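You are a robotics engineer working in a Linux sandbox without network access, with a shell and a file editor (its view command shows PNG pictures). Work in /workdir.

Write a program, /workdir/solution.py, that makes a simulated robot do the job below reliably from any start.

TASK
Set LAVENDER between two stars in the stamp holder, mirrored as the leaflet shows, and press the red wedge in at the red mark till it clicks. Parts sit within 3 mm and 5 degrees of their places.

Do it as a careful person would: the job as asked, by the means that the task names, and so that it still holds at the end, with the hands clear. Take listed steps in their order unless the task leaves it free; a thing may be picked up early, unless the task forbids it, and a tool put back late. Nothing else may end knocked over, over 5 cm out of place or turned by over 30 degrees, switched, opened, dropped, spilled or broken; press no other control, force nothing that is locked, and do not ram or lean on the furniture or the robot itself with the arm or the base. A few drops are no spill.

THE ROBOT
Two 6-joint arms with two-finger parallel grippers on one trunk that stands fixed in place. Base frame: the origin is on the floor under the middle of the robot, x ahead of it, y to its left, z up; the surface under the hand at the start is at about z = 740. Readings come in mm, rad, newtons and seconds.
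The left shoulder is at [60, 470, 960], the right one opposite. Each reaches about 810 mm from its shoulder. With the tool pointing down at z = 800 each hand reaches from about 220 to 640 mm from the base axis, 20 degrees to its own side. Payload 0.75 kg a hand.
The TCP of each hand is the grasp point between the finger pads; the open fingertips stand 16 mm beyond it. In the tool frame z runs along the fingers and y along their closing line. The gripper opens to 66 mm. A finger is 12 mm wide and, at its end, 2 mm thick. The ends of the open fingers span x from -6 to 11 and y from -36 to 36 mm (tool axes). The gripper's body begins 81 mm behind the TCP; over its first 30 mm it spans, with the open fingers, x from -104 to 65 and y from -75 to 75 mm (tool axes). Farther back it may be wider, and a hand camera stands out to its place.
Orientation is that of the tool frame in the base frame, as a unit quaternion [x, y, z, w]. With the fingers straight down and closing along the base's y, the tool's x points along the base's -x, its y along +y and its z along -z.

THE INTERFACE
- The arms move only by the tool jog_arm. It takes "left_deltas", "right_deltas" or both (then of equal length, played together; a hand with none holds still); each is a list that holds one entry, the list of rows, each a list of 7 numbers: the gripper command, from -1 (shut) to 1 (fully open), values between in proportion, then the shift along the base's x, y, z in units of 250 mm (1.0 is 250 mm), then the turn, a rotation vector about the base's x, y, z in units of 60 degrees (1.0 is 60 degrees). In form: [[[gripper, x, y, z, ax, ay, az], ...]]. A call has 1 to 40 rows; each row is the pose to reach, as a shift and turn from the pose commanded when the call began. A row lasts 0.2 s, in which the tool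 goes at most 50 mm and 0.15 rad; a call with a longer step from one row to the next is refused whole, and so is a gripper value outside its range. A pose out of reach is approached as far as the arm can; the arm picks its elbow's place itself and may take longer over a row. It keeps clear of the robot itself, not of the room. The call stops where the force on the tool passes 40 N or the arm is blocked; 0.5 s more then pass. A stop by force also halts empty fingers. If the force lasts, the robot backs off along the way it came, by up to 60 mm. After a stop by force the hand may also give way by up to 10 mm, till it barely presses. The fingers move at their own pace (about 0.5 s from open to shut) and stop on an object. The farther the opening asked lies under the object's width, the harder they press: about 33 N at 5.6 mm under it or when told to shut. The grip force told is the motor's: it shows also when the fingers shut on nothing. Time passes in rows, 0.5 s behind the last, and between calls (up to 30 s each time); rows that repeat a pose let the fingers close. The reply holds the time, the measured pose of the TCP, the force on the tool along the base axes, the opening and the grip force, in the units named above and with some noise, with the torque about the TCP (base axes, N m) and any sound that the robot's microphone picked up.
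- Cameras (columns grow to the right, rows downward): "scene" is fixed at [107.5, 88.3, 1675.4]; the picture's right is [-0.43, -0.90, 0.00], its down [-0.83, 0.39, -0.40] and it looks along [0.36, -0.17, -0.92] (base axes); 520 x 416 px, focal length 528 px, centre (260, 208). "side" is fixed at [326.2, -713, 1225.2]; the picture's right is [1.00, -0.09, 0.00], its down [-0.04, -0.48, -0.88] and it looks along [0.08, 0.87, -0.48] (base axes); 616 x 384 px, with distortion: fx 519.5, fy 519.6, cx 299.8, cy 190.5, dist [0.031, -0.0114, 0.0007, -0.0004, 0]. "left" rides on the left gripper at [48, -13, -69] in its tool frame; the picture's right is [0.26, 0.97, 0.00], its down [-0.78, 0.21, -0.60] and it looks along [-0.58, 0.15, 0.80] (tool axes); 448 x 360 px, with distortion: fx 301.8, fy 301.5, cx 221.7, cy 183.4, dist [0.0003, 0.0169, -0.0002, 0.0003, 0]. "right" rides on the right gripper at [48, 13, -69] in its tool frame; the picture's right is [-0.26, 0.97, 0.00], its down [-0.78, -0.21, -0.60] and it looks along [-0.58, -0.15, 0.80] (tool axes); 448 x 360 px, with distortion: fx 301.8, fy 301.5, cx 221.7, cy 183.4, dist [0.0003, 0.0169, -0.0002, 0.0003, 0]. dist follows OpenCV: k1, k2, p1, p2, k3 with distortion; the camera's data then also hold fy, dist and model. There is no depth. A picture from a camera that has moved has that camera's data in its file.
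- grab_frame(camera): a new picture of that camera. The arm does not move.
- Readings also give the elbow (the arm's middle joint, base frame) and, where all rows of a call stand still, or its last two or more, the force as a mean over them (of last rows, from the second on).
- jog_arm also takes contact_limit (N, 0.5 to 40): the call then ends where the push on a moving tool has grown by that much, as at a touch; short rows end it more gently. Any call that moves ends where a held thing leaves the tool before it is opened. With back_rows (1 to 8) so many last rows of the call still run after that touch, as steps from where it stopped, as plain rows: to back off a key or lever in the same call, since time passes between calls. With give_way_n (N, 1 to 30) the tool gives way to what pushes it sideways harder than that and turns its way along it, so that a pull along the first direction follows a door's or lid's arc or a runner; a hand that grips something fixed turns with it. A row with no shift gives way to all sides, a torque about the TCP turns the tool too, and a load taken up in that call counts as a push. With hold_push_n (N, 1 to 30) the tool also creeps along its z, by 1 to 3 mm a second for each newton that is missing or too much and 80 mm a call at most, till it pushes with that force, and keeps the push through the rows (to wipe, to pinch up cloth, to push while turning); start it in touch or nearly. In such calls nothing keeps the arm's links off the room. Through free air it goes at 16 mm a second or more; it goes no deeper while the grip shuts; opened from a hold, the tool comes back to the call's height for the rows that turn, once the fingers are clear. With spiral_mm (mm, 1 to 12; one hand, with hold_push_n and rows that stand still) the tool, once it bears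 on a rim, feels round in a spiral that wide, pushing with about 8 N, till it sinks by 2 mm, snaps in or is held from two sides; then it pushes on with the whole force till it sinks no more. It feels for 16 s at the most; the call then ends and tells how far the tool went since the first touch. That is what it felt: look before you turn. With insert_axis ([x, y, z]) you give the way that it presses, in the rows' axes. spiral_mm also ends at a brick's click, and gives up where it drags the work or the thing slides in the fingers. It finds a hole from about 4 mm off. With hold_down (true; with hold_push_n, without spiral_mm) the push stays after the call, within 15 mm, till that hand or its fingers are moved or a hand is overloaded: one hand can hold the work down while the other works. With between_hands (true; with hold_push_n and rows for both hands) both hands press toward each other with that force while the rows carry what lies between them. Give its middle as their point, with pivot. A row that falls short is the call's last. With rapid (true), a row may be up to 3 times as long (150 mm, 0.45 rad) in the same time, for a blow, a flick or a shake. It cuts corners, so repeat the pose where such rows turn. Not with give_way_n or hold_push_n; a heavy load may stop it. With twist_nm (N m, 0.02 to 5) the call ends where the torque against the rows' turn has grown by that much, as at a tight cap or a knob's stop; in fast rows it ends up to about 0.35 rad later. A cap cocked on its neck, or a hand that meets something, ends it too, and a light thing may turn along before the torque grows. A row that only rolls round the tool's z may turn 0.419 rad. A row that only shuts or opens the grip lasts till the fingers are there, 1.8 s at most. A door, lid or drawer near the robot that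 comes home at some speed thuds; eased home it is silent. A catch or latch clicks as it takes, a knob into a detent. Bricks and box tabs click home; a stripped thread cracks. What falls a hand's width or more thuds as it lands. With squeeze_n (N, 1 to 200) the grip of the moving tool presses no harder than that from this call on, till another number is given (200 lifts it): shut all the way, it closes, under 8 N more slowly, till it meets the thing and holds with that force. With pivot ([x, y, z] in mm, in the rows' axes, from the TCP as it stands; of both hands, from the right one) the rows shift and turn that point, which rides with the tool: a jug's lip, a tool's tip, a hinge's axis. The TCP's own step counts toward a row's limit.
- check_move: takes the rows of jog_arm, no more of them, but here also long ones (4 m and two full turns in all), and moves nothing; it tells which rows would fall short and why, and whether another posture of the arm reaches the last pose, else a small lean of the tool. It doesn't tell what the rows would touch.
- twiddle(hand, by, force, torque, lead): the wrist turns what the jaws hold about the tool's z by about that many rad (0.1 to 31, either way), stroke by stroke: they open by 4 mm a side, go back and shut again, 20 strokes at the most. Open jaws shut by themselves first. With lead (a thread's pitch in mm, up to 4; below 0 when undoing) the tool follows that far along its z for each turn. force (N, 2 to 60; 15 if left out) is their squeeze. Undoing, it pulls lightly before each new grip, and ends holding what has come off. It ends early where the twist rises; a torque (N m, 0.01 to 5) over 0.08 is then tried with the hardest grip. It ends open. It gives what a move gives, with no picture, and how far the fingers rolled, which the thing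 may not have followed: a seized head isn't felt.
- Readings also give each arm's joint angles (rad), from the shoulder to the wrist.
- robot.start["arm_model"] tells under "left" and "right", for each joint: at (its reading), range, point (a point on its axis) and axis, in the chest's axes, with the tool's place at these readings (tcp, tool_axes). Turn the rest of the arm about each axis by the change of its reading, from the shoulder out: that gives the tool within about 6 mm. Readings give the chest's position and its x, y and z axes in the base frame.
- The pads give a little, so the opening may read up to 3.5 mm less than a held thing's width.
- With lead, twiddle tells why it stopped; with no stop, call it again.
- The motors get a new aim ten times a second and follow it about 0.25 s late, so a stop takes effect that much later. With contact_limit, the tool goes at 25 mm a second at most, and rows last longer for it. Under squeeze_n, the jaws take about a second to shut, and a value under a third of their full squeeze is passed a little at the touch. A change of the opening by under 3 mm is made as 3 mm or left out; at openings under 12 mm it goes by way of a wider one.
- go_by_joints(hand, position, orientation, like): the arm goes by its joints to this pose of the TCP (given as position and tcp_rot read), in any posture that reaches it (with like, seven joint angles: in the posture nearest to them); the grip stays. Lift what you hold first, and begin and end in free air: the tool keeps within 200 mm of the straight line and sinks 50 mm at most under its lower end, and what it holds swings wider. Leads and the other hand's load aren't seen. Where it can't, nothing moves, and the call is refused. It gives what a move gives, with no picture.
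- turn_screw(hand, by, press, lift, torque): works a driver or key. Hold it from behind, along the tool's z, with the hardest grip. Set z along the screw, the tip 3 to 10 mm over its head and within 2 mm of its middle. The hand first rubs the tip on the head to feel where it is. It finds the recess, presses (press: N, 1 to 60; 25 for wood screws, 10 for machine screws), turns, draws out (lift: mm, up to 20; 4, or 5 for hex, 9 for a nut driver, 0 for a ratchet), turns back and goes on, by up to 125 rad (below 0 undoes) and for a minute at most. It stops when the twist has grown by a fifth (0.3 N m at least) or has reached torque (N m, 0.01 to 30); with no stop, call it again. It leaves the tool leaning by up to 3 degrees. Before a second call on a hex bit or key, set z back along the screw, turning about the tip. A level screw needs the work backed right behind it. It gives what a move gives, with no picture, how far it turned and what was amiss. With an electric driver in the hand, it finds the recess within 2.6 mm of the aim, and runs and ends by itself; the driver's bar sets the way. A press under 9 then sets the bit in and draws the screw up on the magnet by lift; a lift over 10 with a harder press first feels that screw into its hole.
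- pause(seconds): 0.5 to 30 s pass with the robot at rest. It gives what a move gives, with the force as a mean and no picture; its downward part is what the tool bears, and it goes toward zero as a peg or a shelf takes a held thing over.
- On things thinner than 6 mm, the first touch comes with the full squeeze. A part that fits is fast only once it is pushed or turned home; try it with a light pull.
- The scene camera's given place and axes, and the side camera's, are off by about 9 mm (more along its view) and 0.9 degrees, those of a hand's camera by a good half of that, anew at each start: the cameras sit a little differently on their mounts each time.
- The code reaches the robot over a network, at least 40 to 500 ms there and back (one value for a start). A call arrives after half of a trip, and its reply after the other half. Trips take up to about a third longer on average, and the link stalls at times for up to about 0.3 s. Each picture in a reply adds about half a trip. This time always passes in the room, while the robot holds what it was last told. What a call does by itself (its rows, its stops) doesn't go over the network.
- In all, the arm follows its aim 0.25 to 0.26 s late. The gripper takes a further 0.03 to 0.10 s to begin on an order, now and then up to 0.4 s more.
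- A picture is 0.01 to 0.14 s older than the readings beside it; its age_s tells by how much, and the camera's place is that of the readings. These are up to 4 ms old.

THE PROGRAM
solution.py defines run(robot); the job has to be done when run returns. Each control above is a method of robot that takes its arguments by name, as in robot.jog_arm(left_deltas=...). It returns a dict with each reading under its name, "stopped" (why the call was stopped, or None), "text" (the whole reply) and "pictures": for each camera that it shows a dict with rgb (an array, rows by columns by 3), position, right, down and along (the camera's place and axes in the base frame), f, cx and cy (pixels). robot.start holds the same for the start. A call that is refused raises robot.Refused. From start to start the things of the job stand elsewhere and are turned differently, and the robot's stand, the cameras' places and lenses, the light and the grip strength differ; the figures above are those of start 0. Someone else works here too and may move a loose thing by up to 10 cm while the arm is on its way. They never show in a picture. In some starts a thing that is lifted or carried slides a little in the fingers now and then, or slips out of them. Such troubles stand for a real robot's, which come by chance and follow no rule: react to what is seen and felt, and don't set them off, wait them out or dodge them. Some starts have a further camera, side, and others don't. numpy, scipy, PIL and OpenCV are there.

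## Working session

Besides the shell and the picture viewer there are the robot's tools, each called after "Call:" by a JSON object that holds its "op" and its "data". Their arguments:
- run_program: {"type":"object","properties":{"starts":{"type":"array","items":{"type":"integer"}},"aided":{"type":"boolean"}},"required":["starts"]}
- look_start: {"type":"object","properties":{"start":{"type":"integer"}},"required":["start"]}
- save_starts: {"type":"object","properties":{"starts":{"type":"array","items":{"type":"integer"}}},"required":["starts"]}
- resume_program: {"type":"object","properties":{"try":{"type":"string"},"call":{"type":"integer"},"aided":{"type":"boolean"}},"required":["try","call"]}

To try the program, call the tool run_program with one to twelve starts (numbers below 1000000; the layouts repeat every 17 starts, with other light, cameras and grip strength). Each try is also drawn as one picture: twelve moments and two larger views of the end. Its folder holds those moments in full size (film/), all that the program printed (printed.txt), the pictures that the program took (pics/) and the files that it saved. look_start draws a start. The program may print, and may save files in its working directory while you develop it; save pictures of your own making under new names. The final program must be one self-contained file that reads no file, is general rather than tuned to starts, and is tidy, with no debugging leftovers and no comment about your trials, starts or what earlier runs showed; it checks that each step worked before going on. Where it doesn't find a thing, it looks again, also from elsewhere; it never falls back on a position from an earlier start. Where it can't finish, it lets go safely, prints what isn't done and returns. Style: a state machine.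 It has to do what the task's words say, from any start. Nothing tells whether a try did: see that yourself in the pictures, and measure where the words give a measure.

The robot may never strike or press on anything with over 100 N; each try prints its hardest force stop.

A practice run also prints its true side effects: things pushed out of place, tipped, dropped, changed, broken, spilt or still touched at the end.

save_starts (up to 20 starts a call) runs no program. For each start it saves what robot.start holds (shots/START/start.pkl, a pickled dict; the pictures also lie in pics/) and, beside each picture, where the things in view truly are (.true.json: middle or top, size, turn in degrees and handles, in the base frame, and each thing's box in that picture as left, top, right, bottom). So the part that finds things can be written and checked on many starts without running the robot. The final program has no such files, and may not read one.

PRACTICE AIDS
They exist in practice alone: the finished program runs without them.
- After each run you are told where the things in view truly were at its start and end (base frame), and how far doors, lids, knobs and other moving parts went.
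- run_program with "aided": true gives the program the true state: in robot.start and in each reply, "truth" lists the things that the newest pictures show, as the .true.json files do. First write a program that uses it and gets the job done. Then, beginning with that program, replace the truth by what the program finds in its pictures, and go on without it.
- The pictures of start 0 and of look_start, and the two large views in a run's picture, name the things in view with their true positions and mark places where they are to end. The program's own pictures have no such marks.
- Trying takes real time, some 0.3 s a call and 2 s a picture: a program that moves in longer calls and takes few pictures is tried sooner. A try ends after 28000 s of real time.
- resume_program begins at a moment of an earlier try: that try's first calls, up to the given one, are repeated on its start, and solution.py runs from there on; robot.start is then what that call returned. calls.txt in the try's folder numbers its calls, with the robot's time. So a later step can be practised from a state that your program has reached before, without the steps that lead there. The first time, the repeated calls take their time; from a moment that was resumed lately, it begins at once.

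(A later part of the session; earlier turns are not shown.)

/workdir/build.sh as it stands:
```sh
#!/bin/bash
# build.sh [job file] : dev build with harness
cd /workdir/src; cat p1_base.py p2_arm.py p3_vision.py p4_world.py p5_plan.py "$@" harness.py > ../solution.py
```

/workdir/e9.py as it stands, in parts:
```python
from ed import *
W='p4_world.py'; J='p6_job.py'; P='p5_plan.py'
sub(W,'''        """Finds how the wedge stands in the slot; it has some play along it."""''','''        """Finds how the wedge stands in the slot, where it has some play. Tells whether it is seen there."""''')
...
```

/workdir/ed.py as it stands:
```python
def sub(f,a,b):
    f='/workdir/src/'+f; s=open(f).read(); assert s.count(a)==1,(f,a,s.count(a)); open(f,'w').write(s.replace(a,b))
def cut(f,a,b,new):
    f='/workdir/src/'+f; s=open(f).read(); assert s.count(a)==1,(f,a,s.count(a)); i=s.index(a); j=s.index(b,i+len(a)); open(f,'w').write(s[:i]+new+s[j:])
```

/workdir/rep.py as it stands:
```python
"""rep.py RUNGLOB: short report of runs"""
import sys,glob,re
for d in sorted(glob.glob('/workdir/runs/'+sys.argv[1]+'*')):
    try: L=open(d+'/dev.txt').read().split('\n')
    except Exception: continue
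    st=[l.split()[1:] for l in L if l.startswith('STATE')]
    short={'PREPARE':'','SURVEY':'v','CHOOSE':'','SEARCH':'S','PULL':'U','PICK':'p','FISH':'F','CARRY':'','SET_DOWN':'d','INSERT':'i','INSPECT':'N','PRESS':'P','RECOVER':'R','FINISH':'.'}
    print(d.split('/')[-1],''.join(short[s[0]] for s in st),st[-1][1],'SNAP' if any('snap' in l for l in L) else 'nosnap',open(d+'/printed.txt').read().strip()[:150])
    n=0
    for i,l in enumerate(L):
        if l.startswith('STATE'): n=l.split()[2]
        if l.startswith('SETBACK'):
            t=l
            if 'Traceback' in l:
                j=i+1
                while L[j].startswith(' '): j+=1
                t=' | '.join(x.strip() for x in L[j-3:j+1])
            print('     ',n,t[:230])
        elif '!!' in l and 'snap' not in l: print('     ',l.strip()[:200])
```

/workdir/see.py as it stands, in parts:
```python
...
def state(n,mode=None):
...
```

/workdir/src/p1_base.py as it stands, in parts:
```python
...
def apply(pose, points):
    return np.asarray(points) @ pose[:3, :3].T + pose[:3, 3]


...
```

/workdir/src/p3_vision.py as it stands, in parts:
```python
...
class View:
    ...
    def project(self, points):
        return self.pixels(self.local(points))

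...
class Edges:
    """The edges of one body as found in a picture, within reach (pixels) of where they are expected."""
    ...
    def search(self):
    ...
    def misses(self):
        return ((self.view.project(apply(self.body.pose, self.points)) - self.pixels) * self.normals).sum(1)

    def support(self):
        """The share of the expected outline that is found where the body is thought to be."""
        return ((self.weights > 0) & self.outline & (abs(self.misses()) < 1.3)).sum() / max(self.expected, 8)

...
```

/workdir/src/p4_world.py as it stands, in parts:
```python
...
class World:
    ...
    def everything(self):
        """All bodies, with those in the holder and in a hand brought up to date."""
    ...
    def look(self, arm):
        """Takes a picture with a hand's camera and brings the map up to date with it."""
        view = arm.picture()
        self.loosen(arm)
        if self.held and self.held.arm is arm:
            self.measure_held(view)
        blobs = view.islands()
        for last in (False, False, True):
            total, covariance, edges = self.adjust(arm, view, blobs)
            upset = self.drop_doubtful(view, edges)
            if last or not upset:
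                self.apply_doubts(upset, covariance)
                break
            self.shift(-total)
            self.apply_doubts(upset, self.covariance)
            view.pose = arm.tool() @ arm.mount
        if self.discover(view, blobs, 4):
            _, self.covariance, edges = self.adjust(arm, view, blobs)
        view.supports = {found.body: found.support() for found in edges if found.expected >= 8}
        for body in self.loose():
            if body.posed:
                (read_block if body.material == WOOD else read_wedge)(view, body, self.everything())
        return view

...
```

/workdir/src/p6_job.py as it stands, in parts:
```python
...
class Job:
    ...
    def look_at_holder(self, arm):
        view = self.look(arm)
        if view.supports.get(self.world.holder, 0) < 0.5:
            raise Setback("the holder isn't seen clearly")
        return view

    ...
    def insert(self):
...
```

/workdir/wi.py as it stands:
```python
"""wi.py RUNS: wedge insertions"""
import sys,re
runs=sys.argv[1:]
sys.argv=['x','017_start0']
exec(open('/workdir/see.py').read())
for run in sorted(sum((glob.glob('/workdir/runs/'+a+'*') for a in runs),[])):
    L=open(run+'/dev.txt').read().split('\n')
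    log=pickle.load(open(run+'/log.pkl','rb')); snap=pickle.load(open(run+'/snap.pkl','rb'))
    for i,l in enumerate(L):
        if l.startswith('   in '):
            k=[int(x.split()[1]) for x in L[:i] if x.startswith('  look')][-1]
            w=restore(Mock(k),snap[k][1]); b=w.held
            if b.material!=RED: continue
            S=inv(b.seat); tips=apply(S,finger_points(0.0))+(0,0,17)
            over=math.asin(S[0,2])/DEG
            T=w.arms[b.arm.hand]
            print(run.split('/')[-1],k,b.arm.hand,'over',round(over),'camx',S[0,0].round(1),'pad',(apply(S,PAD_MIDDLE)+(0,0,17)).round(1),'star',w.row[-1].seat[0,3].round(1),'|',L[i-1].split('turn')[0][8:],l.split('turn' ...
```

```bash
cd /workdir; cat > /tmp/x.py <<'EOF'
import sys
sys.argv=['x','021_start113']
exec(open('/workdir/see.py').read())
w,v=state(209); e=Edges(v,w.holder,w.everything(),4)
k=6; im=cv2.resize(v.rgb[...,::-1].clip(0,160)*1.55,None,fx=k,fy=k,interpolation=cv2.INTER_CUBIC).clip(0,255).astype(np.uint8)
for p,q,wt in zip(v.project(apply(w.holder.pose,e.points)),e.pixels,e.weights):
    cv2.circle(im,tuple(((p+.5)*k).astype(int)),2,(255,255,0),-1)
    if wt: cv2.circle(im,tuple(((q+.5)*k).astype(int)),2,(0,0,255),-1)
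cv2.imwrite('/workdir/v/a.png',im[:160*k,170*k:370*k])
print(apply(inv(w.holder.pose),v.eye))
EOF
python /tmp/x.py
```

```text
[-65.08   1.37 148.52]
```

View /workdir/v/a.png

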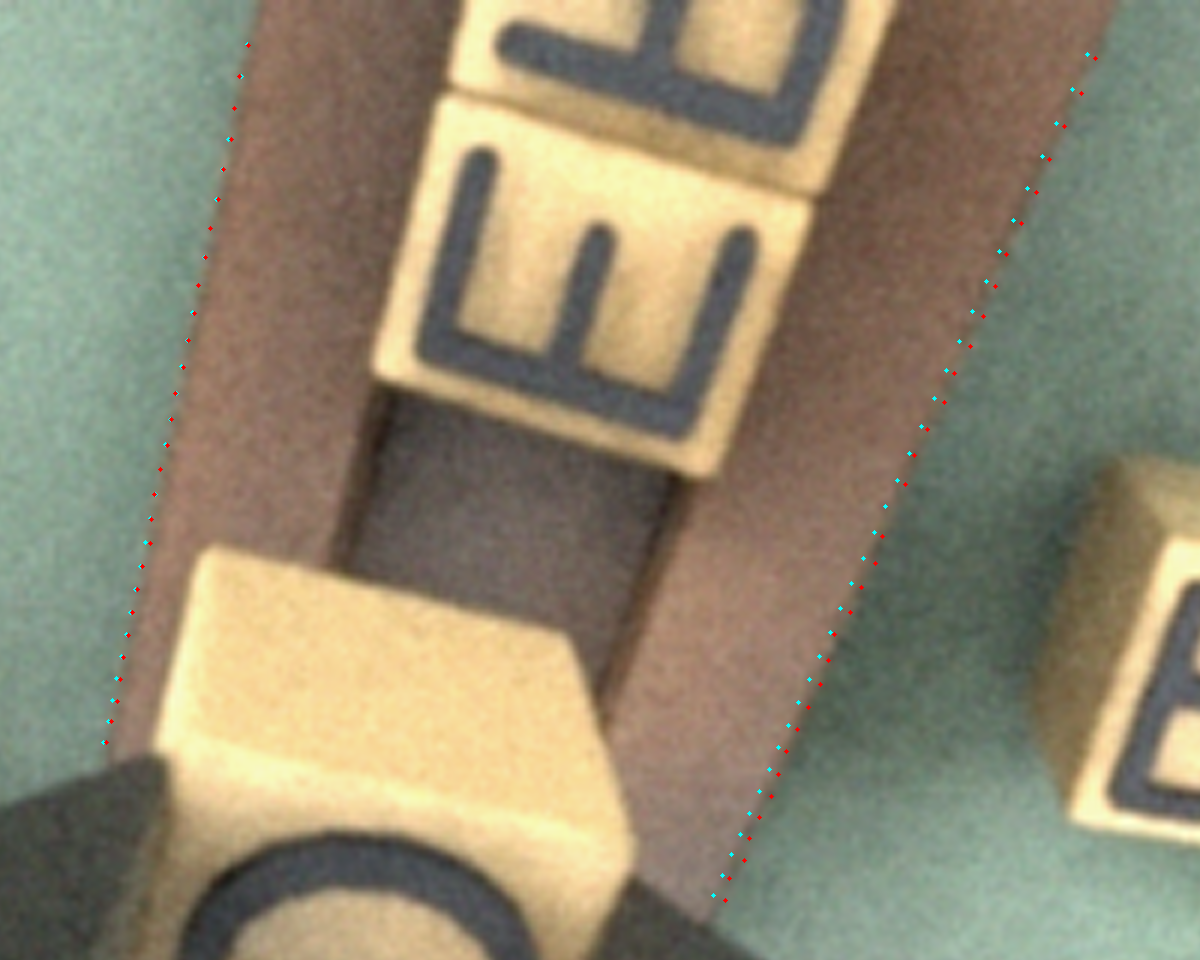

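```bash
cd /workdir; cat > /tmp/e1.py <<'EOF'
import sys; sys.path.insert(0,'/workdir')
from ed import *
sub('p3_vision.py','''    def support(self):
''','''    def support(self, tolerance=1.3):
''')
sub('p3_vision.py','''(abs(self.misses()) < 1.3)''','''(abs(self.misses()) < tolerance)''')
sub('p4_world.py','''if found.expected >= 8}
''','''if found.expected >= 8}  # dbg
''')
sub('p6_job.py','''        if view.supports.get(self.world.holder, 0) < 0.5:
''','''        if Edges(view, self.world.holder, self.world.everything(), 3).support(2.5) < 0.5:
''')
EOF
python /tmp/e1.py; ./build.sh p6_job.py; python -c "import ast;ast.parse(open('solution.py').read())"
```

```text
(no output)
```

Call:
{"op": "run_program", "data": {"starts": [114,115,116,117,118,123,125,130,119,120,121,122]}}

```text
start 114: the program ran to its end; ended at 810 s after 477 calls; force stops 0; side effects: none; picture: runs/022_start114/film.png
truly, at the start (base frame, mm): stamp holder middle [554.0, 61.0, 757.0], turned 89.0 degrees; star block middle [470.0, 9.0, 754.0], turned -61.0 degrees; letter r block middle [541.0, 302.0, 754.0], turned -104.0 degrees; letter e block middle [401.0, -82.0, 754.0], turned -95.0 degrees; letter d block middle [484.0, 399.0, 754.0], turned -146.0 degrees; letter n block middle [436.0, 69.0, 754.0], turned -38.0 degrees; letter e block middle [592.0, 271.0, 754.0], turned -26.0 degrees; letter v block middle [287.0, 271.0, 754.0], turned 176.0 degrees; letter a block middle [507.0, 340.0, 754.0], turned 114.0 degrees; letter l block middle [465.0, -37.0, 754.0], turned -81.0 degrees; star block middle [343.0, 140.0, 754.0], turned 163.0 degrees; locking wedge middle [384.0, 51.0, 746.0], turned 46.0 degrees; letter t block middle [450.0,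 -95.0, 754.0], turned 2.0 degrees; letter p block middle [445.0, 200.0, 754.0], turned -81.0 degrees; letter m block middle [450.0, 295.0, 754.0], turned -173.0 degrees
truly, at the end (base frame, mm): stamp holder middle [548.0, 61.0, 757.0], turned 90.0 degrees; star block middle [547.0, 127.0, 776.0], turned -90.0 degrees; letter r block middle [548.0, -2.0, 776.0], turned 90.0 degrees; letter e block middle [548.0, 14.0, 776.0], turned 90.0 degrees; letter d block middle [548.0, 30.0, 776.0], turned 90.0 degrees; letter n block middle [548.0, 46.0, 776.0], turned -90.0 degrees; letter e block middle [547.0, 62.0, 776.0], turned 90.0 degrees; letter v block middle [547.0, 78.0, 776.0], turned 90.0 degrees; letter a block middle [548.0, 94.0, 776.0], turned 90.0 degrees; letter l block middle [548.0, 110.0, 776.0], turned 90.0 degrees; star block middle [548.0, -18.0, 776.0], turned -90.0 degrees; locking wedge middle [548.0, 142.0, 779.0], turned 90.0 degrees

start 115: the program ran to its end; ended at 770 s after 452 calls; force stops 0; side effects: none; picture: runs/022_start115/film.png
truly, at the start (base frame, mm): stamp holder middle [517.0, 173.0, 757.0], turned -92.0 degrees; star block middle [361.0, 207.0, 754.0], turned 93.0 degrees; letter r block middle [534.0, -129.0, 754.0], turned -35.0 degrees; letter e block middle [363.0, 134.0, 754.0], turned 170.0 degrees; letter d block middle [402.0, 12.0, 754.0], turned -143.0 degrees; letter n block middle [585.0, -14.0, 754.0], turned -26.0 degrees; letter e block middle [580.0, 142.0, 754.0], turned -25.0 degrees; letter v block middle [452.0, 119.0, 754.0], turned 168.0 degrees; letter a block middle [591.0, 424.0, 754.0], turned 81.0 degrees; letter l block middle [439.0, -53.0, 754.0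], turned 171.0 degrees; star block middle [299.0, 197.0, 754.0], turned -75.0 degrees; locking wedge middle [478.0, 28.0, 757.0], turned -39.0 degrees; letter m block middle [450.0, 295.0, 754.0], turned -173.0 degrees; letter p block middle [445.0, 200.0, 754.0], turned -81.0 degrees; letter t block middle [450.0, -95.0, 754.0], turned 2.0 degrees; stamp leaflet middle [777.0, 177.0, 873.0], turned -96.0 degrees
truly, at the end (base frame, mm): stamp holder middle [509.0, 174.0, 757.0], turned -92.0 degrees; star block middle [513.0, 253.0, 776.0], turned -92.0 degrees; letter r block middle [512.0, 237.0, 776.0], turned -92.0 degrees; letter e block middle [512.0, 221.0, 776.0], turned -92.0 degrees; letter d block middle [511.0, 205.0, 776.0], turned -92.0 degrees; letter n block middle [510.0, 189.0, 776.0], turned 88.0 degrees; letter e block middle [510.0, 173.0, 776.0], turned -92.0 degrees; letter v block middle [509.0, 157.0, 776.0], turned -92.0 degrees; letter a block middle [508.0, 141.0, 776.0], turned -92.0 degrees; letter l block middle [508.0, 125.0, 776.0], turned -92.0 degrees; star block middle [507.0, 109.0, 776.0], turned 88.0 degrees; locking wedge middle [506.0, 94.0, 779.0], turned -92.0 degrees

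start 116: the program ran to its end; ended at 925 s after 464 calls; force stops 0; side effects: none; picture: runs/022_start116/film.png
truly, at the start (base frame, mm): stamp holder middle [530.0, 130.0, 757.0], turned -90.0 degrees; star block middle [501.0, 353.0, 754.0], turned 95.0 degrees; letter r block middle [389.0, 105.0, 754.0], turned 87.0 degrees; letter e block middle [619.0, 153.0, 754.0], turned -85.0 degrees; letter d block middle [382.0, -30.0, 754.0], turned 1.0 degrees; letter n block middle [421.0, -174.0, 754.0], turned 36.0 degrees; letter e block middle [472.0, 144.0, 754.0], turned 73.0 degrees; letter v block middle [400.0, 351.0, 754.0], turned -17.0 degrees; letter a block middle [546.0, 472.0, 754.0], turned -173.0 degrees; letter l block middle [285.0, 8.0, 754.0], turned 117.0 degrees; star block middle [595.0, 277.0, 754.0], turned 44.0 degrees; locking wedge middle [441.0, 23.0, 746.0], turned -38.0 degrees; letter t block middle [450.0, -95.0, 754.0], turned 2.0 degrees; letter m block middle [450.0, 295.0, 754.0], turned -173.0 degrees; letter p block middle [445.0, 200.0, 754.0], turned -81.0 degrees; stamp leaflet middle [789.0, 172.0, 873.0], turned -86.0 degrees
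truly, at the end (base frame, mm): stamp holder middle [522.0, 132.0, 757.0], turned -89.0 degrees; star block middle [522.0, 211.0, 776.0], turned -89.0 degrees; letter r block middle [522.0, 195.0, 776.0], turned -89.0 degrees; letter e block middle [522.0, 131.0, 776.0], turned -89.0 degrees; letter d block middle [522.0, 163.0, 776.0], turned -89.0 degrees; letter n block middle [522.0, 147.0, 776.0], turned -89.0 degrees; letter e block middle [522.0, 179.0, 776.0], turned -89.0 degrees; letter v block middle [522.0, 115.0, 776.0], turned -89.0 degrees; letter a block middle [522.0, 99.0, 776.0], turned -89.0 degrees; letter l block middle [523.0, 83.0, 776.0], turned -89.0 degrees; star block middle [523.0, 67.0, 776.0], turned -89.0 degrees; locking wedge middle [523.0, 52.0, 779.0], turned -88.0 degrees

start 117: the program ran to its end; ended at 1053 s after 541 calls; force stops 0; side effects: none; picture: runs/022_start117/film.png
truly, at the start (base frame, mm): stamp holder middle [589.0, -107.0, 757.0], turned -101.0 degrees; star block middle [436.0, -158.0, 754.0], turned -99.0 degrees; letter r block middle [472.0, -75.0, 754.0], turned 44.0 degrees; letter e block middle [316.0, -72.0, 754.0], turned -102.0 degrees; letter d block middle [458.0, -243.0, 754.0], turned 179.0 degrees; letter n block middle [359.0, -257.0, 754.0], turned -47.0 degrees; letter e block middle [499.0, 23.0, 754.0], turned 68.0 degrees; letter v block middle [514.0, -61.0, 754.0], turned 102.0 degrees; letter a block middle [541.0, 173.0, 754.0], turned 132.0 degrees; letter l block middle [513.0, -153.0, 754.0], turned 33.0 degrees; star block middle [514.0, 124.0, 754.0], turned -133.0 degrees; locking wedge middle [507.0, -200.0, 746.0], turned -155.0 degrees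; letter m block middle [450.0, 95.0, 754.0], turned -173.0 degrees; letter p block middle [445.0, 0.0, 754.0], turned -81.0 degrees; letter t block middle [450.0, -295.0, 754.0], turned 2.0 degrees
truly, at the end (base frame, mm): stamp holder middle [587.0, -105.0, 757.0], turned -102.0 degrees; star block middle [603.0, -28.0, 776.0], turned -102.0 degrees; letter r block middle [600.0, -43.0, 776.0], turned -102.0 degrees; letter e block middle [597.0, -59.0, 776.0], turned -102.0 degrees; letter d block middle [593.0, -75.0, 776.0], turned -102.0 degrees; letter n block middle [590.0, -90.0, 776.0], turned -102.0 degrees; letter e block middle [586.0, -106.0, 776.0], turned -102.0 degrees; letter v block middle [583.0, -122.0, 776.0], turned -102.0 degrees; letter a block middle [580.0, -137.0, 776.0], turned -102.0 degrees; letter l block middle [577.0, -153.0, 776.0], turned -102.0 degrees; star block middle [573.0, -169.0, 776.0], turned -103.0 degrees; locking wedge middle [570.0, -183.0, 779.0], turned -102.0 degrees

start 118: the program ran to its end; ended at 898 s after 534 calls; force stops 0; side effects: none; picture: runs/022_start118/film.png
truly, at the start (base frame, mm): stamp holder middle [536.0, 136.0, 757.0], turned -84.0 degrees; star block middle [342.0, 130.0, 754.0], turned 60.0 degrees; letter r block middle [547.0, -133.0, 754.0], turned -132.0 degrees; letter e block middle [427.0, 44.0, 754.0], turned 68.0 degrees; letter d block middle [601.0, 282.0, 754.0], turned -159.0 degrees; letter n block middle [616.0, -64.0, 754.0], turned -50.0 degrees; letter e block middle [474.0, -25.0, 754.0], turned 122.0 degrees; letter v block middle [620.0, 152.0, 754.0], turned 150.0 degrees; letter a block middle [604.0, 221.0, 754.0],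 turned -161.0 degrees; letter l block middle [437.0, 87.0, 754.0], turned -153.0 degrees; star block middle [471.0, 132.0, 754.0], turned -49.0 degrees; locking wedge middle [391.0, 231.0, 746.0], turned 94.0 degrees; letter p block middle [445.0, 200.0, 754.0], turned -81.0 degrees; letter m block middle [450.0, 295.0, 754.0], turned -173.0 degrees; letter t block middle [450.0, -95.0, 754.0], turned 2.0 degrees
truly, at the end (base frame, mm): stamp holder middle [531.0, 136.0, 757.0], turned -84.0 degrees; star block middle [523.0, 215.0, 776.0], turned -84.0 degrees; letter r block middle [525.0, 199.0, 776.0], turned -84.0 degrees; letter e block middle [526.0, 183.0, 776.0], turned -84.0 degrees; letter d block middle [528.0, 167.0, 776.0], turned -84.0 degrees; letter n block middle [530.0, 151.0, 776.0], turned -84.0 degrees; letter e block middle [531.0, 135.0, 776.0], turned -84.0 degrees; letter v block middle [533.0, 119.0, 776.0], turned -84.0 degrees; letter a block middle [535.0, 103.0, 776.0], turned -84.0 degrees; letter l block middle [537.0, 87.0, 776.0], turned -84.0 degrees; star block middle [538.0, 72.0, 776.0], turned -84.0 degrees; locking wedge middle [540.0, 56.0, 779.0], turned 96.0 degrees

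start 123: the program ran to its end; ended at 904 s after 551 calls; force stops 0; side effects: none; picture: runs/022_start123/film.png
truly, at the start (base frame, mm): stamp holder middle [524.0, 100.0, 757.0], turned -89.0 degrees; star block middle [531.0, 242.0, 754.0], turned 23.0 degrees; letter r block middle [619.0, 131.0, 754.0], turned 150.0 degrees; letter e block middle [389.0, -176.0, 754.0], turned -119.0 degrees; letter d block middle [616.0, 56.0, 754.0], turned 6.0 degrees; letter n block middle [363.0, -25.0, 754.0], turned -44.0 degrees; letter e block middle [542.0, -122.0, 754.0], turned -118.0 degrees; letter v block middle [374.0, 125.0, 754.0], turned 165.0 degrees; letter a block middle [510.0, -40.0, 754.0], turned -50.0 degrees; letter l block middle [497.0, -85.0, 754.0], turned 12.0 degrees; star block middle [451.0, 384.0, 754.0], turned -12.0 degrees; locking wedge middle [374.0, 31.0, 746.0], turned 148.0 degrees; letter p block middle [445.0, 150.0, 754.0], turned -81.0 degrees; letter m block middle [450.0, 245.0, 754.0], turned -173.0 degrees; letter t block middle [450.0, -145.0, 754.0], turned 2.0 degrees
truly, at the end (base frame, mm): stamp holder middle [515.0, 102.0, 757.0], turned -90.0 degrees; star block middle [515.0, 36.0, 776.0], turned 90.0 degrees; letter r block middle [514.0, 164.0, 776.0], turned -89.0 degrees; letter e block middle [514.0, 148.0, 776.0], turned -90.0 degrees; letter d block middle [514.0, 132.0, 776.0], turned -90.0 degrees; letter n block middle [514.0, 116.0, 776.0], turned 90.0 degrees; letter e block middle [514.0, 100.0, 776.0], turned -90.0 degrees; letter v block middle [515.0, 84.0, 776.0], turned -90.0 degrees; letter a block middle [515.0, 68.0, 776.0], turned -90.0 degrees; letter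 l block middle [515.0, 52.0, 776.0], turned -90.0 degrees; star block middle [514.0, 180.0, 776.0], turned -90.0 degrees; locking wedge middle [515.0, 21.0, 779.0], turned -90.0 degrees

start 125: the program ran to its end; ended at 997 s after 528 calls; force stops 0; side effects: none; picture: runs/022_start125/film.png
truly, at the start (base frame, mm): stamp holder middle [521.0, 127.0, 757.0], turned -87.0 degrees; star block middle [438.0, 235.0, 754.0], turned 102.0 degrees; letter r block middle [584.0, 19.0, 754.0], turned 6.0 degrees; letter e block middle [602.0, 63.0, 754.0], turned 120.0 degrees; letter d block middle [438.0, 377.0, 754.0], turned 132.0 degrees; letter n block middle [398.0, 104.0, 754.0], turned 75.0 degrees; letter e block middle [581.0, 233.0, 754.0], turned 91.0 degrees; letter v block middle [367.0, 144.0, 754.0], turned 137.0 degrees; letter a block middle [349.0, 309.0, 754.0], turned 74.0 degrees; letter l block middle [598.0, -38.0, 754.0], turned -16.0 degrees; star block middle [587.0, 323.0, 754.0], turned -168.0 degrees; locking wedge middle [456.0, 30.0, 746.0], turned 118.0 degrees; letter t block middle [450.0, -95.0, 754.0], turned 2.0 degrees; letter p block middle [445.0, 200.0, 754.0], turned -81.0 degrees; letter m block middle [450.0, 295.0, 754.0], turned -173.0 degrees
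truly, at the end (base frame, mm): stamp holder middle [512.0, 129.0, 757.0], turned -86.0 degrees; star block middle [516.0, 64.0, 776.0], turned 94.0 degrees; letter r block middle [508.0, 192.0, 776.0], turned -86.0 degrees; letter e block middle [512.0, 128.0, 776.0], turned -86.0 degrees; letter d block middle [510.0, 160.0, 776.0], turned -86.0 degrees; letter n block middle [511.0, 144.0, 776.0], turned -86.0 degrees; letter e block middle [509.0, 176.0, 776.0], turned -86.0 degrees; letter v block middle [513.0, 112.0, 776.0], turned -86.0 degrees; letter a block middle [514.0, 96.0, 776.0], turned -86.0 degrees; letter l block middle [515.0, 80.0, 776.0], turned -86.0 degrees; star block middle [508.0, 208.0, 776.0], turned -86.0 degrees; locking wedge middle [517.0, 49.0, 779.0], turned 94.0 degrees

start 130: the program ran to its end; ended at 859 s after 518 calls; force stops 0; side effects: none; picture: runs/022_start130/film.png
truly, at the start (base frame, mm): stamp holder middle [475.0, 94.0, 757.0], turned 1.0 degrees; star block middle [491.0, 260.0, 754.0], turned 99.0 degrees; letter r block middle [495.0, -121.0, 754.0], turned 179.0 degrees; letter e block middle [561.0, -11.0, 754.0], turned -5.0 degrees; letter d block middle [570.0, 189.0, 754.0], turned 180.0 degrees; letter n block middle [550.0, -134.0, 754.0], turned -127.0 degrees; letter e block middle [534.0, -214.0, 754.0], turned 46.0 degrees; letter v block middle [492.0, 29.0, 754.0], turned -84.0 degrees; letter a block middle [477.0, 187.0, 754.0], turned 107.0 degrees; letter l block middle [616.0, -107.0, 754.0], turned -142.0 degrees; star block middle [382.0, -87.0, 754.0], turned -63.0 degrees; locking wedge middle [433.0, -29.0, 757.0], turned -64.0 degrees; letter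 t block middle [450.0, -145.0, 754.0], turned 2.0 degrees; letter p block middle [445.0, 150.0, 754.0], turned -81.0 degrees; letter m block middle [450.0, 245.0, 754.0], turned -173.0 degrees
truly, at the end (base frame, mm): stamp holder middle [473.0, 100.0, 757.0], turned 0.0 degrees; star block middle [394.0, 100.0, 776.0], turned 0.0 degrees; letter r block middle [410.0, 100.0, 776.0], turned 0.0 degrees; letter e block middle [474.0, 100.0, 776.0], turned 0.0 degrees; letter d block middle [442.0, 100.0, 776.0], turned 0.0 degrees; letter n block middle [458.0, 100.0, 776.0], turned 180.0 degrees; letter e block middle [426.0, 100.0, 776.0], turned 0.0 degrees; letter v block middle [490.0, 100.0, 776.0], turned 0.0 degrees; letter a block middle [506.0, 100.0, 776.0], turned 0.0 degrees; letter l block middle [522.0, 100.0, 776.0], turned 0.0 degrees; star block middle [538.0, 99.0, 776.0], turned 0.0 degrees; locking wedge middle [554.0, 100.0, 779.0], turned -2.0 degrees

start 119: the program ran to its end; ended at 1026 s after 512 calls; force stops 0; side effects: none; picture: runs/022_start119/film.png
truly, at the start (base frame, mm): stamp holder middle [530.0, 2.0, 757.0], turned -80.0 degrees; star block middle [438.0, -52.0, 754.0], turned 50.0 degrees; letter r block middle [620.0, -69.0, 754.0], turned 168.0 degrees; letter e block middle [473.0, -150.0, 754.0], turned 131.0 degrees; letter d block middle [305.0, 256.0, 754.0], turned 131.0 degrees; letter n block middle [359.0, -213.0, 754.0], turned 34.0 degrees; letter e block middle [407.0, 17.0, 754.0], turned 56.0 degrees; letter v block middle [349.0, 52.0, 754.0], turned -79.0 degrees; letter a block middle [522.0, 241.0, 754.0], turned 146.0 degrees; letter l block middle [355.0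, -149.0, 754.0], turned 16.0 degrees; star block middle [433.0, 274.0, 754.0], turned 109.0 degrees; locking wedge middle [340.0, -51.0, 746.0], turned 31.0 degrees; letter t block middle [450.0, -195.0, 754.0], turned 2.0 degrees; letter p block middle [445.0, 100.0, 754.0], turned -81.0 degrees; letter m block middle [450.0, 195.0, 754.0], turned -173.0 degrees
truly, at the end (base frame, mm): stamp holder middle [525.0, 3.0, 757.0], turned -81.0 degrees; star block middle [535.0, -63.0, 776.0], turned 99.0 degrees; letter r block middle [515.0, 65.0, 776.0], turned -81.0 degrees; letter e block middle [525.0, 2.0, 776.0], turned -81.0 degrees; letter d block middle [520.0, 33.0, 776.0], turned -81.0 degrees; letter n block middle [522.0, 18.0, 776.0], turned -81.0 degrees; letter e block middle [517.0, 49.0, 776.0], turned -81.0 degrees; letter v block middle [527.0, -14.0, 776.0], turned -81.0 degrees; letter a block middle [530.0, -30.0, 776.0], turned -81.0 degrees; letter l block middle [532.0, -46.0, 776.0], turned -81.0 degrees; star block middle [512.0, 81.0, 776.0], turned -81.0 degrees; locking wedge middle [537.0, -77.0, 779.0], turned -81.0 degrees

start 120: the program ran to its end; ended at 932 s after 444 calls; force stops 0; side effects: none; picture: runs/022_start120/film.png
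truly, at the start (base frame, mm): stamp holder middle [612.0, 276.0, 757.0], turned 91.0 degrees; star block middle [728.0, 506.0, 754.0], turned -108.0 degrees; letter r block middle [408.0, 246.0, 754.0], turned -23.0 degrees; letter e block middle [364.0, 41.0, 754.0], turned -175.0 degrees; letter d block middle [451.0, 213.0, 754.0], turned -119.0 degrees; letter n block middle [491.0, -52.0, 754.0], turned 5.0 degrees; letter e block middle [433.0, -18.0, 754.0], turned -178.0 degrees; letter v block middle [443.0, 507.0, 754.0], turned -63.0 degrees; letter a block middle [456.0, 372.0, 754.0], turned -85.0 degrees; letter l block middle [439.0, 92.0, 754.0], turned -54.0 degrees; star block middle [651.0, 477.0, 754.0], turned 162.0 degrees; locking wedge middle [545.0, 86.0, 746.0], turned -9.0 degrees; letter p block middle [495.0, 300.0, 754.0], turned -81.0 degrees; letter m block middle [500.0, 395.0, 754.0], turned -173.0 degrees; letter t block middle [500.0, 5.0, 754.0], turned 2.0 degrees
truly, at the end (base frame, mm): stamp holder middle [600.0, 276.0, 757.0], turned 93.0 degrees; star block middle [597.0, 341.0, 776.0], turned -87.0 degrees; letter r block middle [604.0, 213.0, 776.0], turned 93.0 degrees; letter e block middle [603.0, 229.0, 776.0], turned 93.0 degrees; letter d block middle [602.0, 245.0, 776.0], turned 93.0 degrees; letter n block middle [601.0, 261.0, 776.0], turned -87.0 degrees; letter e block middle [601.0, 277.0, 776.0], turned 93.0 degrees; letter v block middle [600.0, 293.0, 776.0], turned 93.0 degrees; letter a block middle [599.0, 309.0, 776.0], turned 93.0 degrees; letter l block middle [598.0, 325.0, 776.0], turned 93.0 degrees; star block middle [605.0, 197.0, 776.0], turned 93.0 degrees; locking wedge middle [596.0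, 356.0, 779.0], turned 93.0 degrees

start 121: the program ran to its end; ended at 1013 s after 525 calls; force stops 0; side effects: none; picture: runs/022_start121/film.png
truly, at the start (base frame, mm): stamp holder middle [509.0, 70.0, 757.0], turned -93.0 degrees; star block middle [575.0, -86.0, 754.0], turned -164.0 degrees; letter r block middle [484.0, -69.0, 754.0], turned 93.0 degrees; letter e block middle [452.0, -113.0, 754.0], turned -31.0 degrees; letter d block middle [617.0, 136.0, 754.0], turned -88.0 degrees; letter n block middle [377.0, 107.0, 754.0], turned -53.0 degrees; letter e block middle [533.0, -235.0, 754.0], turned 142.0 degrees; letter v block middle [489.0, 268.0, 754.0], turned -72.0 degrees; letter a block middle [359.0, 205.0, 754.0], turned 53.0 degrees; letter l block middle [599.0, -178.0, 754.0], turned -3.0 degrees; star block middle [360.0, 264.0, 754.0], turned -79.0 degrees; locking wedge middle [332.0, -14.0, 746.0], turned -178.0 degrees; letter t block middle [450.0, -195.0, 754.0], turned 2.0 degrees; letter p block middle [445.0, 100.0, 754.0], turned -81.0 degrees; letter m block middle [450.0, 195.0, 754.0], turned -173.0 degrees
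truly, at the end (base frame, mm): stamp holder middle [503.0, 71.0, 757.0], turned -93.0 degrees; star block middle [500.0, 6.0, 776.0], turned -93.0 degrees; letter r block middle [507.0, 134.0, 776.0], turned -93.0 degrees; letter e block middle [504.0, 70.0, 776.0], turned -93.0 degrees; letter d block middle [505.0, 102.0, 776.0], turned -93.0 degrees; letter n block middle [504.0, 86.0, 776.0], turned 87.0 degrees; letter e block middle [506.0, 118.0, 776.0], turned -93.0 degrees; letter v block middle [503.0, 54.0, 776.0], turned -93.0 degrees; letter a block middle [502.0, 38.0, 776.0], turned -93.0 degrees; letter l block middle [501.0, 22.0, 776.0], turned -93.0 degrees; star block middle [508.0, 149.0, 776.0], turned 87.0 degrees; locking wedge middle [499.0, -10.0, 779.0], turned -93.0 degrees

start 122: the program ran to its end; ended at 806 s after 485 calls; force stops 0; side effects: none; picture: runs/022_start122/film.png
truly, at the start (base frame, mm): stamp holder middle [533.0, 24.0, 757.0], turned -85.0 degrees; star block middle [440.0, -154.0, 754.0], turned 104.0 degrees; letter r block middle [678.0, -175.0, 754.0], turned -135.0 degrees; letter e block middle [356.0, -32.0, 754.0], turned -36.0 degrees; letter d block middle [412.0, 151.0, 754.0], turned -21.0 degrees; letter n block middle [391.0, 45.0, 754.0], turned 53.0 degrees; letter e block middle [514.0, 170.0, 754.0], turned 42.0 degrees; letter v block middle [338.0, 195.0, 754.0], turned 41.0 degrees; letter a block middle [600.0, -27.0, 754.0], turned -98.0 degrees; letter l block middle [604.0, -283.0, 754.0], turned -127.0 degrees; star block middle [494.0, 238.0, 754.0], turned 170.0 degrees; locking wedge middle [436.0, -9.0, 746.0], turned 84.0 degrees; letter t block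 middle [450.0, -195.0, 754.0], turned 2.0 degrees; letter p block middle [445.0, 100.0, 754.0], turned -81.0 degrees; letter m block middle [450.0, 195.0, 754.0], turned -173.0 degrees
truly, at the end (base frame, mm): stamp holder middle [527.0, 24.0, 757.0], turned -85.0 degrees; star block middle [533.0, -41.0, 776.0], turned -85.0 degrees; letter r block middle [522.0, 86.0, 776.0], turned -85.0 degrees; letter e block middle [528.0, 23.0, 776.0], turned -85.0 degrees; letter d block middle [525.0, 55.0, 776.0], turned -85.0 degrees; letter n block middle [526.0, 39.0, 776.0], turned 95.0 degrees; letter e block middle [523.0, 70.0, 776.0], turned -85.0 degrees; letter v block middle [529.0, 7.0, 776.0], turned -85.0 degrees; letter a block middle [530.0, -9.0, 776.0], turned -85.0 degrees; letter l block middle [531.0, -25.0, 776.0], turned -85.0 degrees; star block middle [521.0, 102.0, 776.0], turned -85.0 degrees; locking wedge middle [534.0, -57.0, 779.0], turned -86.0 degrees
```

```bash
cd /workdir; python rep.py 022; cat > st.py <<'EOF'
import glob,re,numpy as np,sys
r=[]
for d in sorted(glob.glob('runs/'+sys.argv[1]+'*')):
    L=open(d+'/dev.txt').read().split('\n')
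    for i,l in enumerate(L):
        if l.startswith('   in '):
            dep=float(l.split()[1]); b=[float(x) for x in re.search(r'bottom \[([^\]]*)\]',l).group(1).split()]
            bw=[float(x) for x in re.search(r'bottom \[([^\]]*)\]',L[i-1]).group(1).split()]
            r.append((dep,-b[2],bw[2],b[0]))
            if dep+b[2]>2: print(d,l[:120])
r=np.array(r); print(len(r),np.percentile(r[:,0]-r[:,1],[0,1,5,50,95,99,100]),np.percentile(r[:,2],[0,1,5,50,95,99,100]))
EOF
python st.py 022; python wi.py 022; grep -h "press \|touch " runs/022*/dev.txt | cut -c1-120 | head -70
```

```text
022_start114 vpipipdpipipipdpipdpipipdpipiNpiNP. 475 SNAP 
022_start115 vpipdpipipipdpipipipipdpipiNpiP. 450 SNAP 
022_start116 vpipipipipdpipipipipipiNpdpiddpiP. 462 SNAP 
022_start117 vpipdpipipipipdpipdpipdpipidpipdpiNpdpiNP. 539 SNAP 
022_start118 vpipdpipipipdppipdpipdpipdpipipiNpdpiP. 532 SNAP 
022_start119 vpipdpipipipSNpdpipipipdpipipiNpdpiNP. 510 SNAP 
022_start120 vpipipiSNpipdpipipipipipdpiNpiNP. 443 SNAP 
022_start121 vpipdpipdpipdpipipdpipipipdpipiNpiP. 523 SNAP 
022_start122 vpipSNpdpipipipipdpipiNpdpipipiNpiP. 483 SNAP 
022_start123 vpipdpipdpipdpipipdpipipipdpiSNpiNpdpiP. 549 SNAP 
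022_start125 vpiSNpRNpdpipipipipdpipipipdpipiNpdpiP. 526 SNAP 
      112 SETBACK the fingers didn't get hold
022_start130 vpipdpipdpipipdpipdpipipipdpipiNpiNP. 516 SNAP 
runs/022_start117    in 11.1 bottom [-70.4  -0.5  -9. ] turn [ 0.1 -0.2  0. ] F [-10.7, -4.7, 3.7]
runs/022_start130    in 11.5 bottom [80.7  0.6 -9. ] turn [-0.2 -0.2 -0.1] F [-3.5, 3.8, 1.7]
132 [-2.    -1.7   -1.3    0.     1.245  2.007  2.5  ] [-3.1   -3.069 -2.8   -1.9   -0.8   -0.1    0.   ]
022_start114 447 left over -52 camx -0.6 pad [-0.3 -0.3 25.3] star 65.8 | bottom [80.5  1.  -1.5]   bottom [ 80.6   0.5 -11.5]   2.9]
022_start115 428 left over 11 camx -1.0 pad [ 1.8  0.8 24.1] star 65.2 | bottom [81.4 -0.9 -2. ]   bottom [80.6 -0.7 -9.7]   3.4]
022_start116 441 left over 23 camx -0.9 pad [ 1.  -0.2 26.8] star 65.5 | bottom [80.7 -0.6 -2.1]   bottom [ 81.   -1.7 -11.2]   1.3]
022_start117 513 right over -53 camx -0.6 pad [ 0.3  0.1 25.9] star 65.2 | bottom [80.  -0.2 -2.2]   bottom [ 80.6  -0.2 -11.5]   1.6]
022_start118 510 left over 21 camx 0.9 pad [-0.3 -0.  25.4] star 65.2 | bottom [79.3 -0.9 -1.3]   bottom [ 80.4  -0.8 -11.9]   0.6]
022_start119 474 right over -52 camx -0.6 pad [-1.   0.1 24.9] star 67.0 | bottom [81.2 -1.5 -1.3]   bottom [ 80.8  -1.2 -12.5]   2.2]
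022_start120 414 left over -52 camx -0.6 pad [-0.5 -0.7 27.9] star 65.8 | bottom [81.   1.8 -3. ]   bottom [ 79.7   2.2 -11.3]   1.9]
022_start121 499 right over -54 camx -0.6 pad [-2.2  0.4 27.2] star 65.2 | bottom [82.4 -0.1 -1.9]   bottom [ 80.1  -0.1 -11.2]   1.4]
022_start122 458 right over -49 camx -0.7 pad [-0.3  0.1 27.8] star 65.0 | bottom [80.1 -1.3 -1.5]   bottom [ 80.6  -0.3 -10.9]   1.6]
022_start123 526 left over 22 camx 0.9 pad [ 0.2  0.1 26.1] star 65.5 | bottom [79.5 -0.9 -1.8]   bottom [ 80.3  -0.7 -10.5]   1.1]
022_start125 502 left over 11 camx 1.0 pad [-0.1  0.1 26.4] star 65.2 | bottom [80.3 -1.  -1.8]   bottom [ 79.8  -1.6 -11.6]   1.1]
022_start130 484 left over 22 camx -0.9 pad [-0.2  0.1 25.1] star 65.5 | bottom [80.9  0.3 -1.5]   bottom [80.7  0.6 -9. ]   1.7]
   touch left 471 [-1.16 -2.7  -0.08] [0.2, 1.0, 3.6]
   press 8 [-0.46 -2.01 -0.57] [0.1, -1.1, 9.3] False
   press 15 [-0.28 -1.63 -1.55] [1.1, -2.2, 11.3] True
   touch left 446 [-0.09  0.14  0.03] [-8.2, 5.3, 4.8]
   press 8 [ 0.1   0.48 -0.35] [4.0, -4.1, 9.8] False
   press 15 [-0.55 -0.33 -1.35] [4.9, -4.9, 14.4] True
   touch left 458 [0.79 1.38 0.46] [1.5, -1.0, 4.7]
   press 8 [ 0.48  0.81 -0.14] [3.9, -5.5, 7.9] False
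   press 15 [-0.42 -0.09 -1.22] [3.4, -4.5, 11.9] True
   touch right 535 [ 0.8   1.22 -0.51] [-4.6, -2.1, 2.5]
   press 8 [ 0.94  1.05 -1.2 ] [4.2, 3.3, 8.4] False
   press 15 [ 0.59  0.75 -2.61] [0.4, 0.8, 11.3] True
   touch left 528 [ 0.18 -0.13  0.53] [-4.6, 3.5, 3.9]
   press 8 [-0.58  0.34  0.31] [2.7, -2.7, 8.1] False
   press 15 [-1.16  0.48 -0.92] [4.4, -4.4, 13.1] True
   touch right 506 [0.2  0.43 0.02] [-1.7, -1.1, 3.5]
   press 8 [ 0.62  0.64 -0.8 ] [1.5, 1.2, 8.3] False
   press 15 [ 0.81 -0.3  -1.93] [-0.7, -0.7, 14.4] True
   touch left 439 [ 0.12 -0.32  0.21] [-7.2, 1.7, 2.5]
   press 8 [-0.33 -1.1  -0.62] [-0.5, 0.6, 9.6] False
   press 15 [ 0.32 -0.53 -1.8 ] [5.9, -0.2, 14.7] True
   touch right 519 [ 0.08 -0.06  0.34] [0.7, 0.5, 2.9]
   press 8 [-0.52 -0.72 -0.58] [1.8, 1.7, 10.4] False
   press 15 [ 0.67 -0.33 -1.28] [3.3, 2.8, 14.1] True
   touch right 478 [-1.72  0.12  0.89] [1.0, 1.2, 1.7]
   press 8 [-2.15 -0.35 -0.12] [5.4, 4.3, 6.5] False
   press 15 [-2.57 -1.92 -0.81] [-1.3, -1.9, 12.5] False
   press 21 [-1.68 -0.97 -1.19] [0.9, -0.7, 18.3] True
   touch left 545 [0.52 0.97 0.78] [0.8, -1.2, 3.0]
   press 8 [ 0.48 -0.42  0.21] [4.0, -4.3, 7.2] False
   press 15 [-1.16 -1.92 -0.74] [4.5, -4.6, 11.2] True
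   touch left 522 [0.91 0.94 0.71] [1.1, -0.7, 3.3]
   press 8 [ 0.4   0.76 -0.09] [4.5, -4.6, 9.6] False
   press 15 [-0.11  0.37 -1.28] [3.7, -3.6, 12.8] True
   touch left 512 [ 1.63 -0.04  0.18] [-3.5, 2.7, 0.7]
   press 8 [ 0.63  1.65 -0.64] [0.1, -0.9, 8.0] False
   press 15 [ 0.43  2.15 -1.65] [2.1, -1.9, 11.4] True
```

```bash
cd /workdir; grep -n -B32 -A14 "SETBACK" runs/022_start125/dev.txt | cut -c1-230; for s in 119 120 122 123; do echo == $s; grep -B4 -A12 "STATE SEARCH" runs/022_start$s/dev.txt | cut -c1-230 | grep -v "row "; done
```

```text
33-    bottom [-70.8   6.   30.1] turn [12.4 -0.6  0.1] F [0.8, 0.0, 2.2]
34-   held first [1.89 1.02] best [1.89 1.02 0.25]
35-  look 82 left corr [-0.1 -0.2  0.4] [-0.  -0.1 -0. ] sup H0.8 D0.9 E0.9 P1.0 n 14
36-    bottom [-71.5   3.4   7.2] turn [11.8  0.1  0. ] F [0.5, -0.7, 1.9]
37-   wall bottom [-71.5   0.   -1.1] turn [12.5  0.1  0.3] F [6.8, -5.2, -2.6]
38-   in 11.5 bottom [-71.6  -1.9 -11.1] turn [ 0.2 -0.1 -0.1] F [-6.7, 3.6, 2.2]
39-   slid bottom [-76.6  -1.7 -11.1] turn [-0.1  0.  -0.4] F [6.7, -5.8, -1.7]
40-   eased bottom [-77.1  -1.5 -11.4] turn [-0.5  0.3 -0.2] F [-7.7, 3.7, 4.9]
41-  look 91 left corr [-0.2  0.2 -0.2] [-0.  -0.1 -0. ] sup H0.9 D0.9 M1.0 E1.0 *0.9 P1.0 n 14
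42-   holder moved [-1.57  0.05  0.    0.    0.    0.82]
43-   row * 0.98 at -77.2 0.5
44-STATE CHOOSE 92
45-MAP H(532,132) D(451,382,0.30) M(463,300,0.16) A(362,314,0.11) E(595,237,0.47) *(450,240,0.49) P(458,205,0.19) V(379,149,0.09) E(615,67,0.31) N(410,108,0.19) ?(597,22,unposed,0.00) W(469,33,lying,0.63) L(611,-36,0.28) T(461,-93
46-STATE SEARCH 92
47-  scan 93 n 14 -> 14
48-  look 97 left corr [-0.6  1.3 -1. ] [ 0.2 -0.1 -0.2] sup V1.0 N0.9 W0.8 n 14
49-  look 101 left corr [-0.5 -2.3  0.2] [ 0.2 -0.1 -0. ] sup D1.0 M0.9 A0.9 *0.8 P1.0 V1.0 N1.0 n 14
50-  look 105 left corr [-1.6  2.7  1. ] [-0.4  0.2  0. ] sup H1.0 E0.9 R0.8 L0.8 n 14
51-STATE CHOOSE 106
52-STATE INSPECT 106
53-  look 108 left corr [ 0.6 -1.8 -0.9] [ 0.1 -0.1  0.1] sup H1.0 E0.9 P1.0 V1.0 E1.0 N1.0 n 14
54-   row * 0.98 at -77.0 0.5
55-  look 111 left corr [-0.   1.1  1.1] [-0.1  0.1 -0. ] sup H1.0 E0.8 E1.0 R0.9 W0.8 L0.9 n 14
56-   inspected 1 views 2 strays []
57-STATE CHOOSE 112
58-MAP H(532,131) D(452,382,0.30) M(463,300,0.16) A(362,314,0.11) E(595,237,0.47) *(451,240,0.49) P(458,205,0.19) V(379,149,0.10) E(615,67,0.20) N(410,108,0.19) R(597,23,0.22) W(468,33,lying,0.63) L(611,-36,0.24) T(461,-93,0.64)
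59-MOVE R [597.  23. 753.] left 36 cost 14.2 spare 1.5 to [350.   0. 753.]
60-STATE PICK 112
61-  look 115 left corr [1.  0.  0.1] [-0.1 -0.5  0. ] sup H1.0 E1.0 R1.0 L0.9 n 14
62-  look 118 left corr [ 0.6 -0.4  0.2] [-0.   0.1 -0. ] sup H1.0 E1.0 R1.0 L0.8 n 14
63-   pick miss [0.19 0.48 1.34]
64-   width 23.8 22.0
65:SETBACK the fingers didn't get hold
66-STATE RECOVER 121
67-  scan 125 n 14 -> 14
68-STATE CHOOSE 126
69-STATE INSPECT 126
70-  look 129 left corr [-0.8 -0.7 -0.9] [0.2 0.1 0.1] sup H1.0 E0.8 P0.9 V1.0 E1.0 N1.0 n 14
71-   row * 0.98 at -77.2 0.5
72-  look 132 left corr [-0.7  0.8  0.8] [-0.1  0.2 -0.2] sup H1.0 E0.7 E1.0 R0.9 W0.8 L1.0 n 14
73-   inspected 1 views 2 strays []
74-STATE CHOOSE 133
75-MAP H(532,131) D(452,382,0.30) M(463,300,0.16) A(362,314,0.11) E(595,237,0.47) *(451,240,0.49) P(458,205,0.19) V(379,149,0.10) E(615,67,0.21) N(410,108,0.19) R(599,21,0.10) W(468,33,lying,0.63) L(610,-36,0.61) T(461,-93,0.64)
76-MOVE R [599.  21. 753.] left 45 cost 15.5 spare 5 to [370. 240. 753.]
77-STATE PICK 133
78-  look 136 left corr [ 1.1 -0.4 -0.5] [-0.  -0.3  0.1] sup H1.0 E1.0 R1.0 L0.7 n 14
79-  look 139 left corr [ 0.2 -0.3  0.5] [-0.   0.1 -0. ] sup H0.9 E0.9 R1.0 L0.7 n 14
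== 119
STATE PICK 196
  look 200 right corr [ 0.2 -0.2 -0.2] [ 0.2  0.  -0. ] sup T1.0 E0.9 n 10
STATE CHOOSE 201
MAP H(523,-14) L(347,-164,0.42) W(333,-67,lying,0.36) V(344,37,0.17) T(442,-212,0.32) E(466,-166,0.30) *(431,-68,0.57) P(440,84,0.19) M(446,179,0.14) A(519,224,0.11)
STATE SEARCH 201
  scan 202 n 10 -> 11
  look 205 right corr [-0.2 -0.1 -0.1] [-0.  -0.2  0.1] sup L0.8 W1.0 V1.0 *1.0 N1.0 n 11
STATE CHOOSE 206
STATE INSPECT 206
  look 208 right corr [-0.7 -0.5  0.6] [-0.4  0.3 -0.1] sup H0.9 P0.9 n 11
  look 211 right corr [ 1.  -0.8 -0.9] [ 0.3 -0.1  0.1] sup H1.0 P1.0 M0.8 A1.0 n 11
   inspected 4 views 2 strays []
STATE CHOOSE 212
== 120
STATE CHOOSE 134
MAP H(610,290) E(435,-5,0.28) N(494,-39,0.11) L(440,105,0.21) T(503,19,0.78) W(547,101,lying,0.78) P(495,315,0.25) A(455,387,0.11) M(499,410,0.15) V(440,522,0.11) *(726,525,0.58)
STATE SEARCH 134
  scan 136 n 11 -> 12
  look 140 left corr [-0.4  0.3  0.8] [-0.1 -0.1 -0.1] sup H0.8 L1.0 T1.0 W0.8 D1.0 n 12
STATE CHOOSE 141
STATE INSPECT 141
  look 143 left corr [ 0.9  0.2 -0.9] [-0.1  0.2  0. ] sup H1.0 L1.0 T1.0 W1.0 P1.0 D0.9 n 12
  look 146 left corr [-0.6 -0.8  2.3] [-0.   0.2  0. ] sup H1.0 n 12
   inspected 3 views 2 strays []
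STATE CHOOSE 147
MAP H(609,291) E(435,-5,0.28) N(494,-39,0.11) L(440,105,0.21) T(503,18,0.78) W(547,101,lying,0.84) P(495,315,0.21) A(455,387,0.11) M(499,410,0.15) V(440,522,0.11) *(726,525,0.58) D(477,151,0.54)
== 122
STATE PICK 87
  look 92 right corr [-0.2  1.  -0.5] [ 0.1 -0.   0.1] sup L1.0 n 13
STATE CHOOSE 93
MAP H(519,19) M(437,191,0.27) V(325,192,0.11) E(502,166,0.45) D(399,147,0.26) P(432,96,0.25) N(377,40,0.15) A(588,-32,0.07) W(422,-16,lying,0.67) E(342,-38,0.29) *(427,-161,0.51) T(437,-202,0.47) L(590,-291,0.44)
STATE SEARCH 93
  scan 95 n 13 -> 14
  look 99 right corr [ 0.7  0.2 -1. ] [-0.2 -0.   0.2] sup H1.0 A1.0 n 14
  look 102 right corr [-1.  -0.2  0.4] [-0.1  0.1 -0.2] sup H1.0 A1.0 n 14
  look 105 right corr [-0.1 -0.   0.5] [0.  0.1 0. ] sup L1.0 R1.0 n 14
STATE CHOOSE 106
STATE INSPECT 106
  look 108 right corr [ 0.8  0.6 -0.5] [-0.1  0.2 -0. ] sup H0.8 E1.0 P0.9 A0.9 n 14
   inspected 1 views 1 strays []
STATE CHOOSE 109
MAP H(519,19) M(437,191,0.27) V(325,191,0.11) E(501,166,0.45) D(399,147,0.26) P(432,96,0.24) N(377,40,0.15) A(588,-32,0.08) W(422,-16,lying,0.67) E(342,-38,0.29) *(427,-161,0.51) T(437,-202,0.47) L(591,-290,0.44) R(639,-264,0.24)
MOVE R [ 639. -264.  753.] right 12 cost 7.6 spare 5 to [310.  80. 753.]
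== 123
STATE CHOOSE 427
MAP H(503,107) M(435,251,0.17) W(361,35,lying,0.84) P(431,156,0.33) ?(520,244,unposed,0.00) T(439,-141,0.48)
STATE SEARCH 427
  scan 429 n 6 -> 6
  look 432 left corr [ 0.3 -0.  -0.1] [ 0.  -0.  -0.1] sup H1.0 M0.7 n 6
  look 436 left corr [-1.3  0.8  1.3] [ 0.1  0.2 -0.1] sup H0.9 *0.9 n 6
  look 439 left corr [ 0.6 -0.4 -0.3] [-0.  -0.2  0.2] sup H1.0 M1.0 P0.8 *1.0 n 6
STATE CHOOSE 440
STATE INSPECT 440
  look 442 left corr [ 1.2  0.3 -0.2] [ 0.1  0.1 -0.2] sup H1.0 W1.0 P0.9 n 6
```

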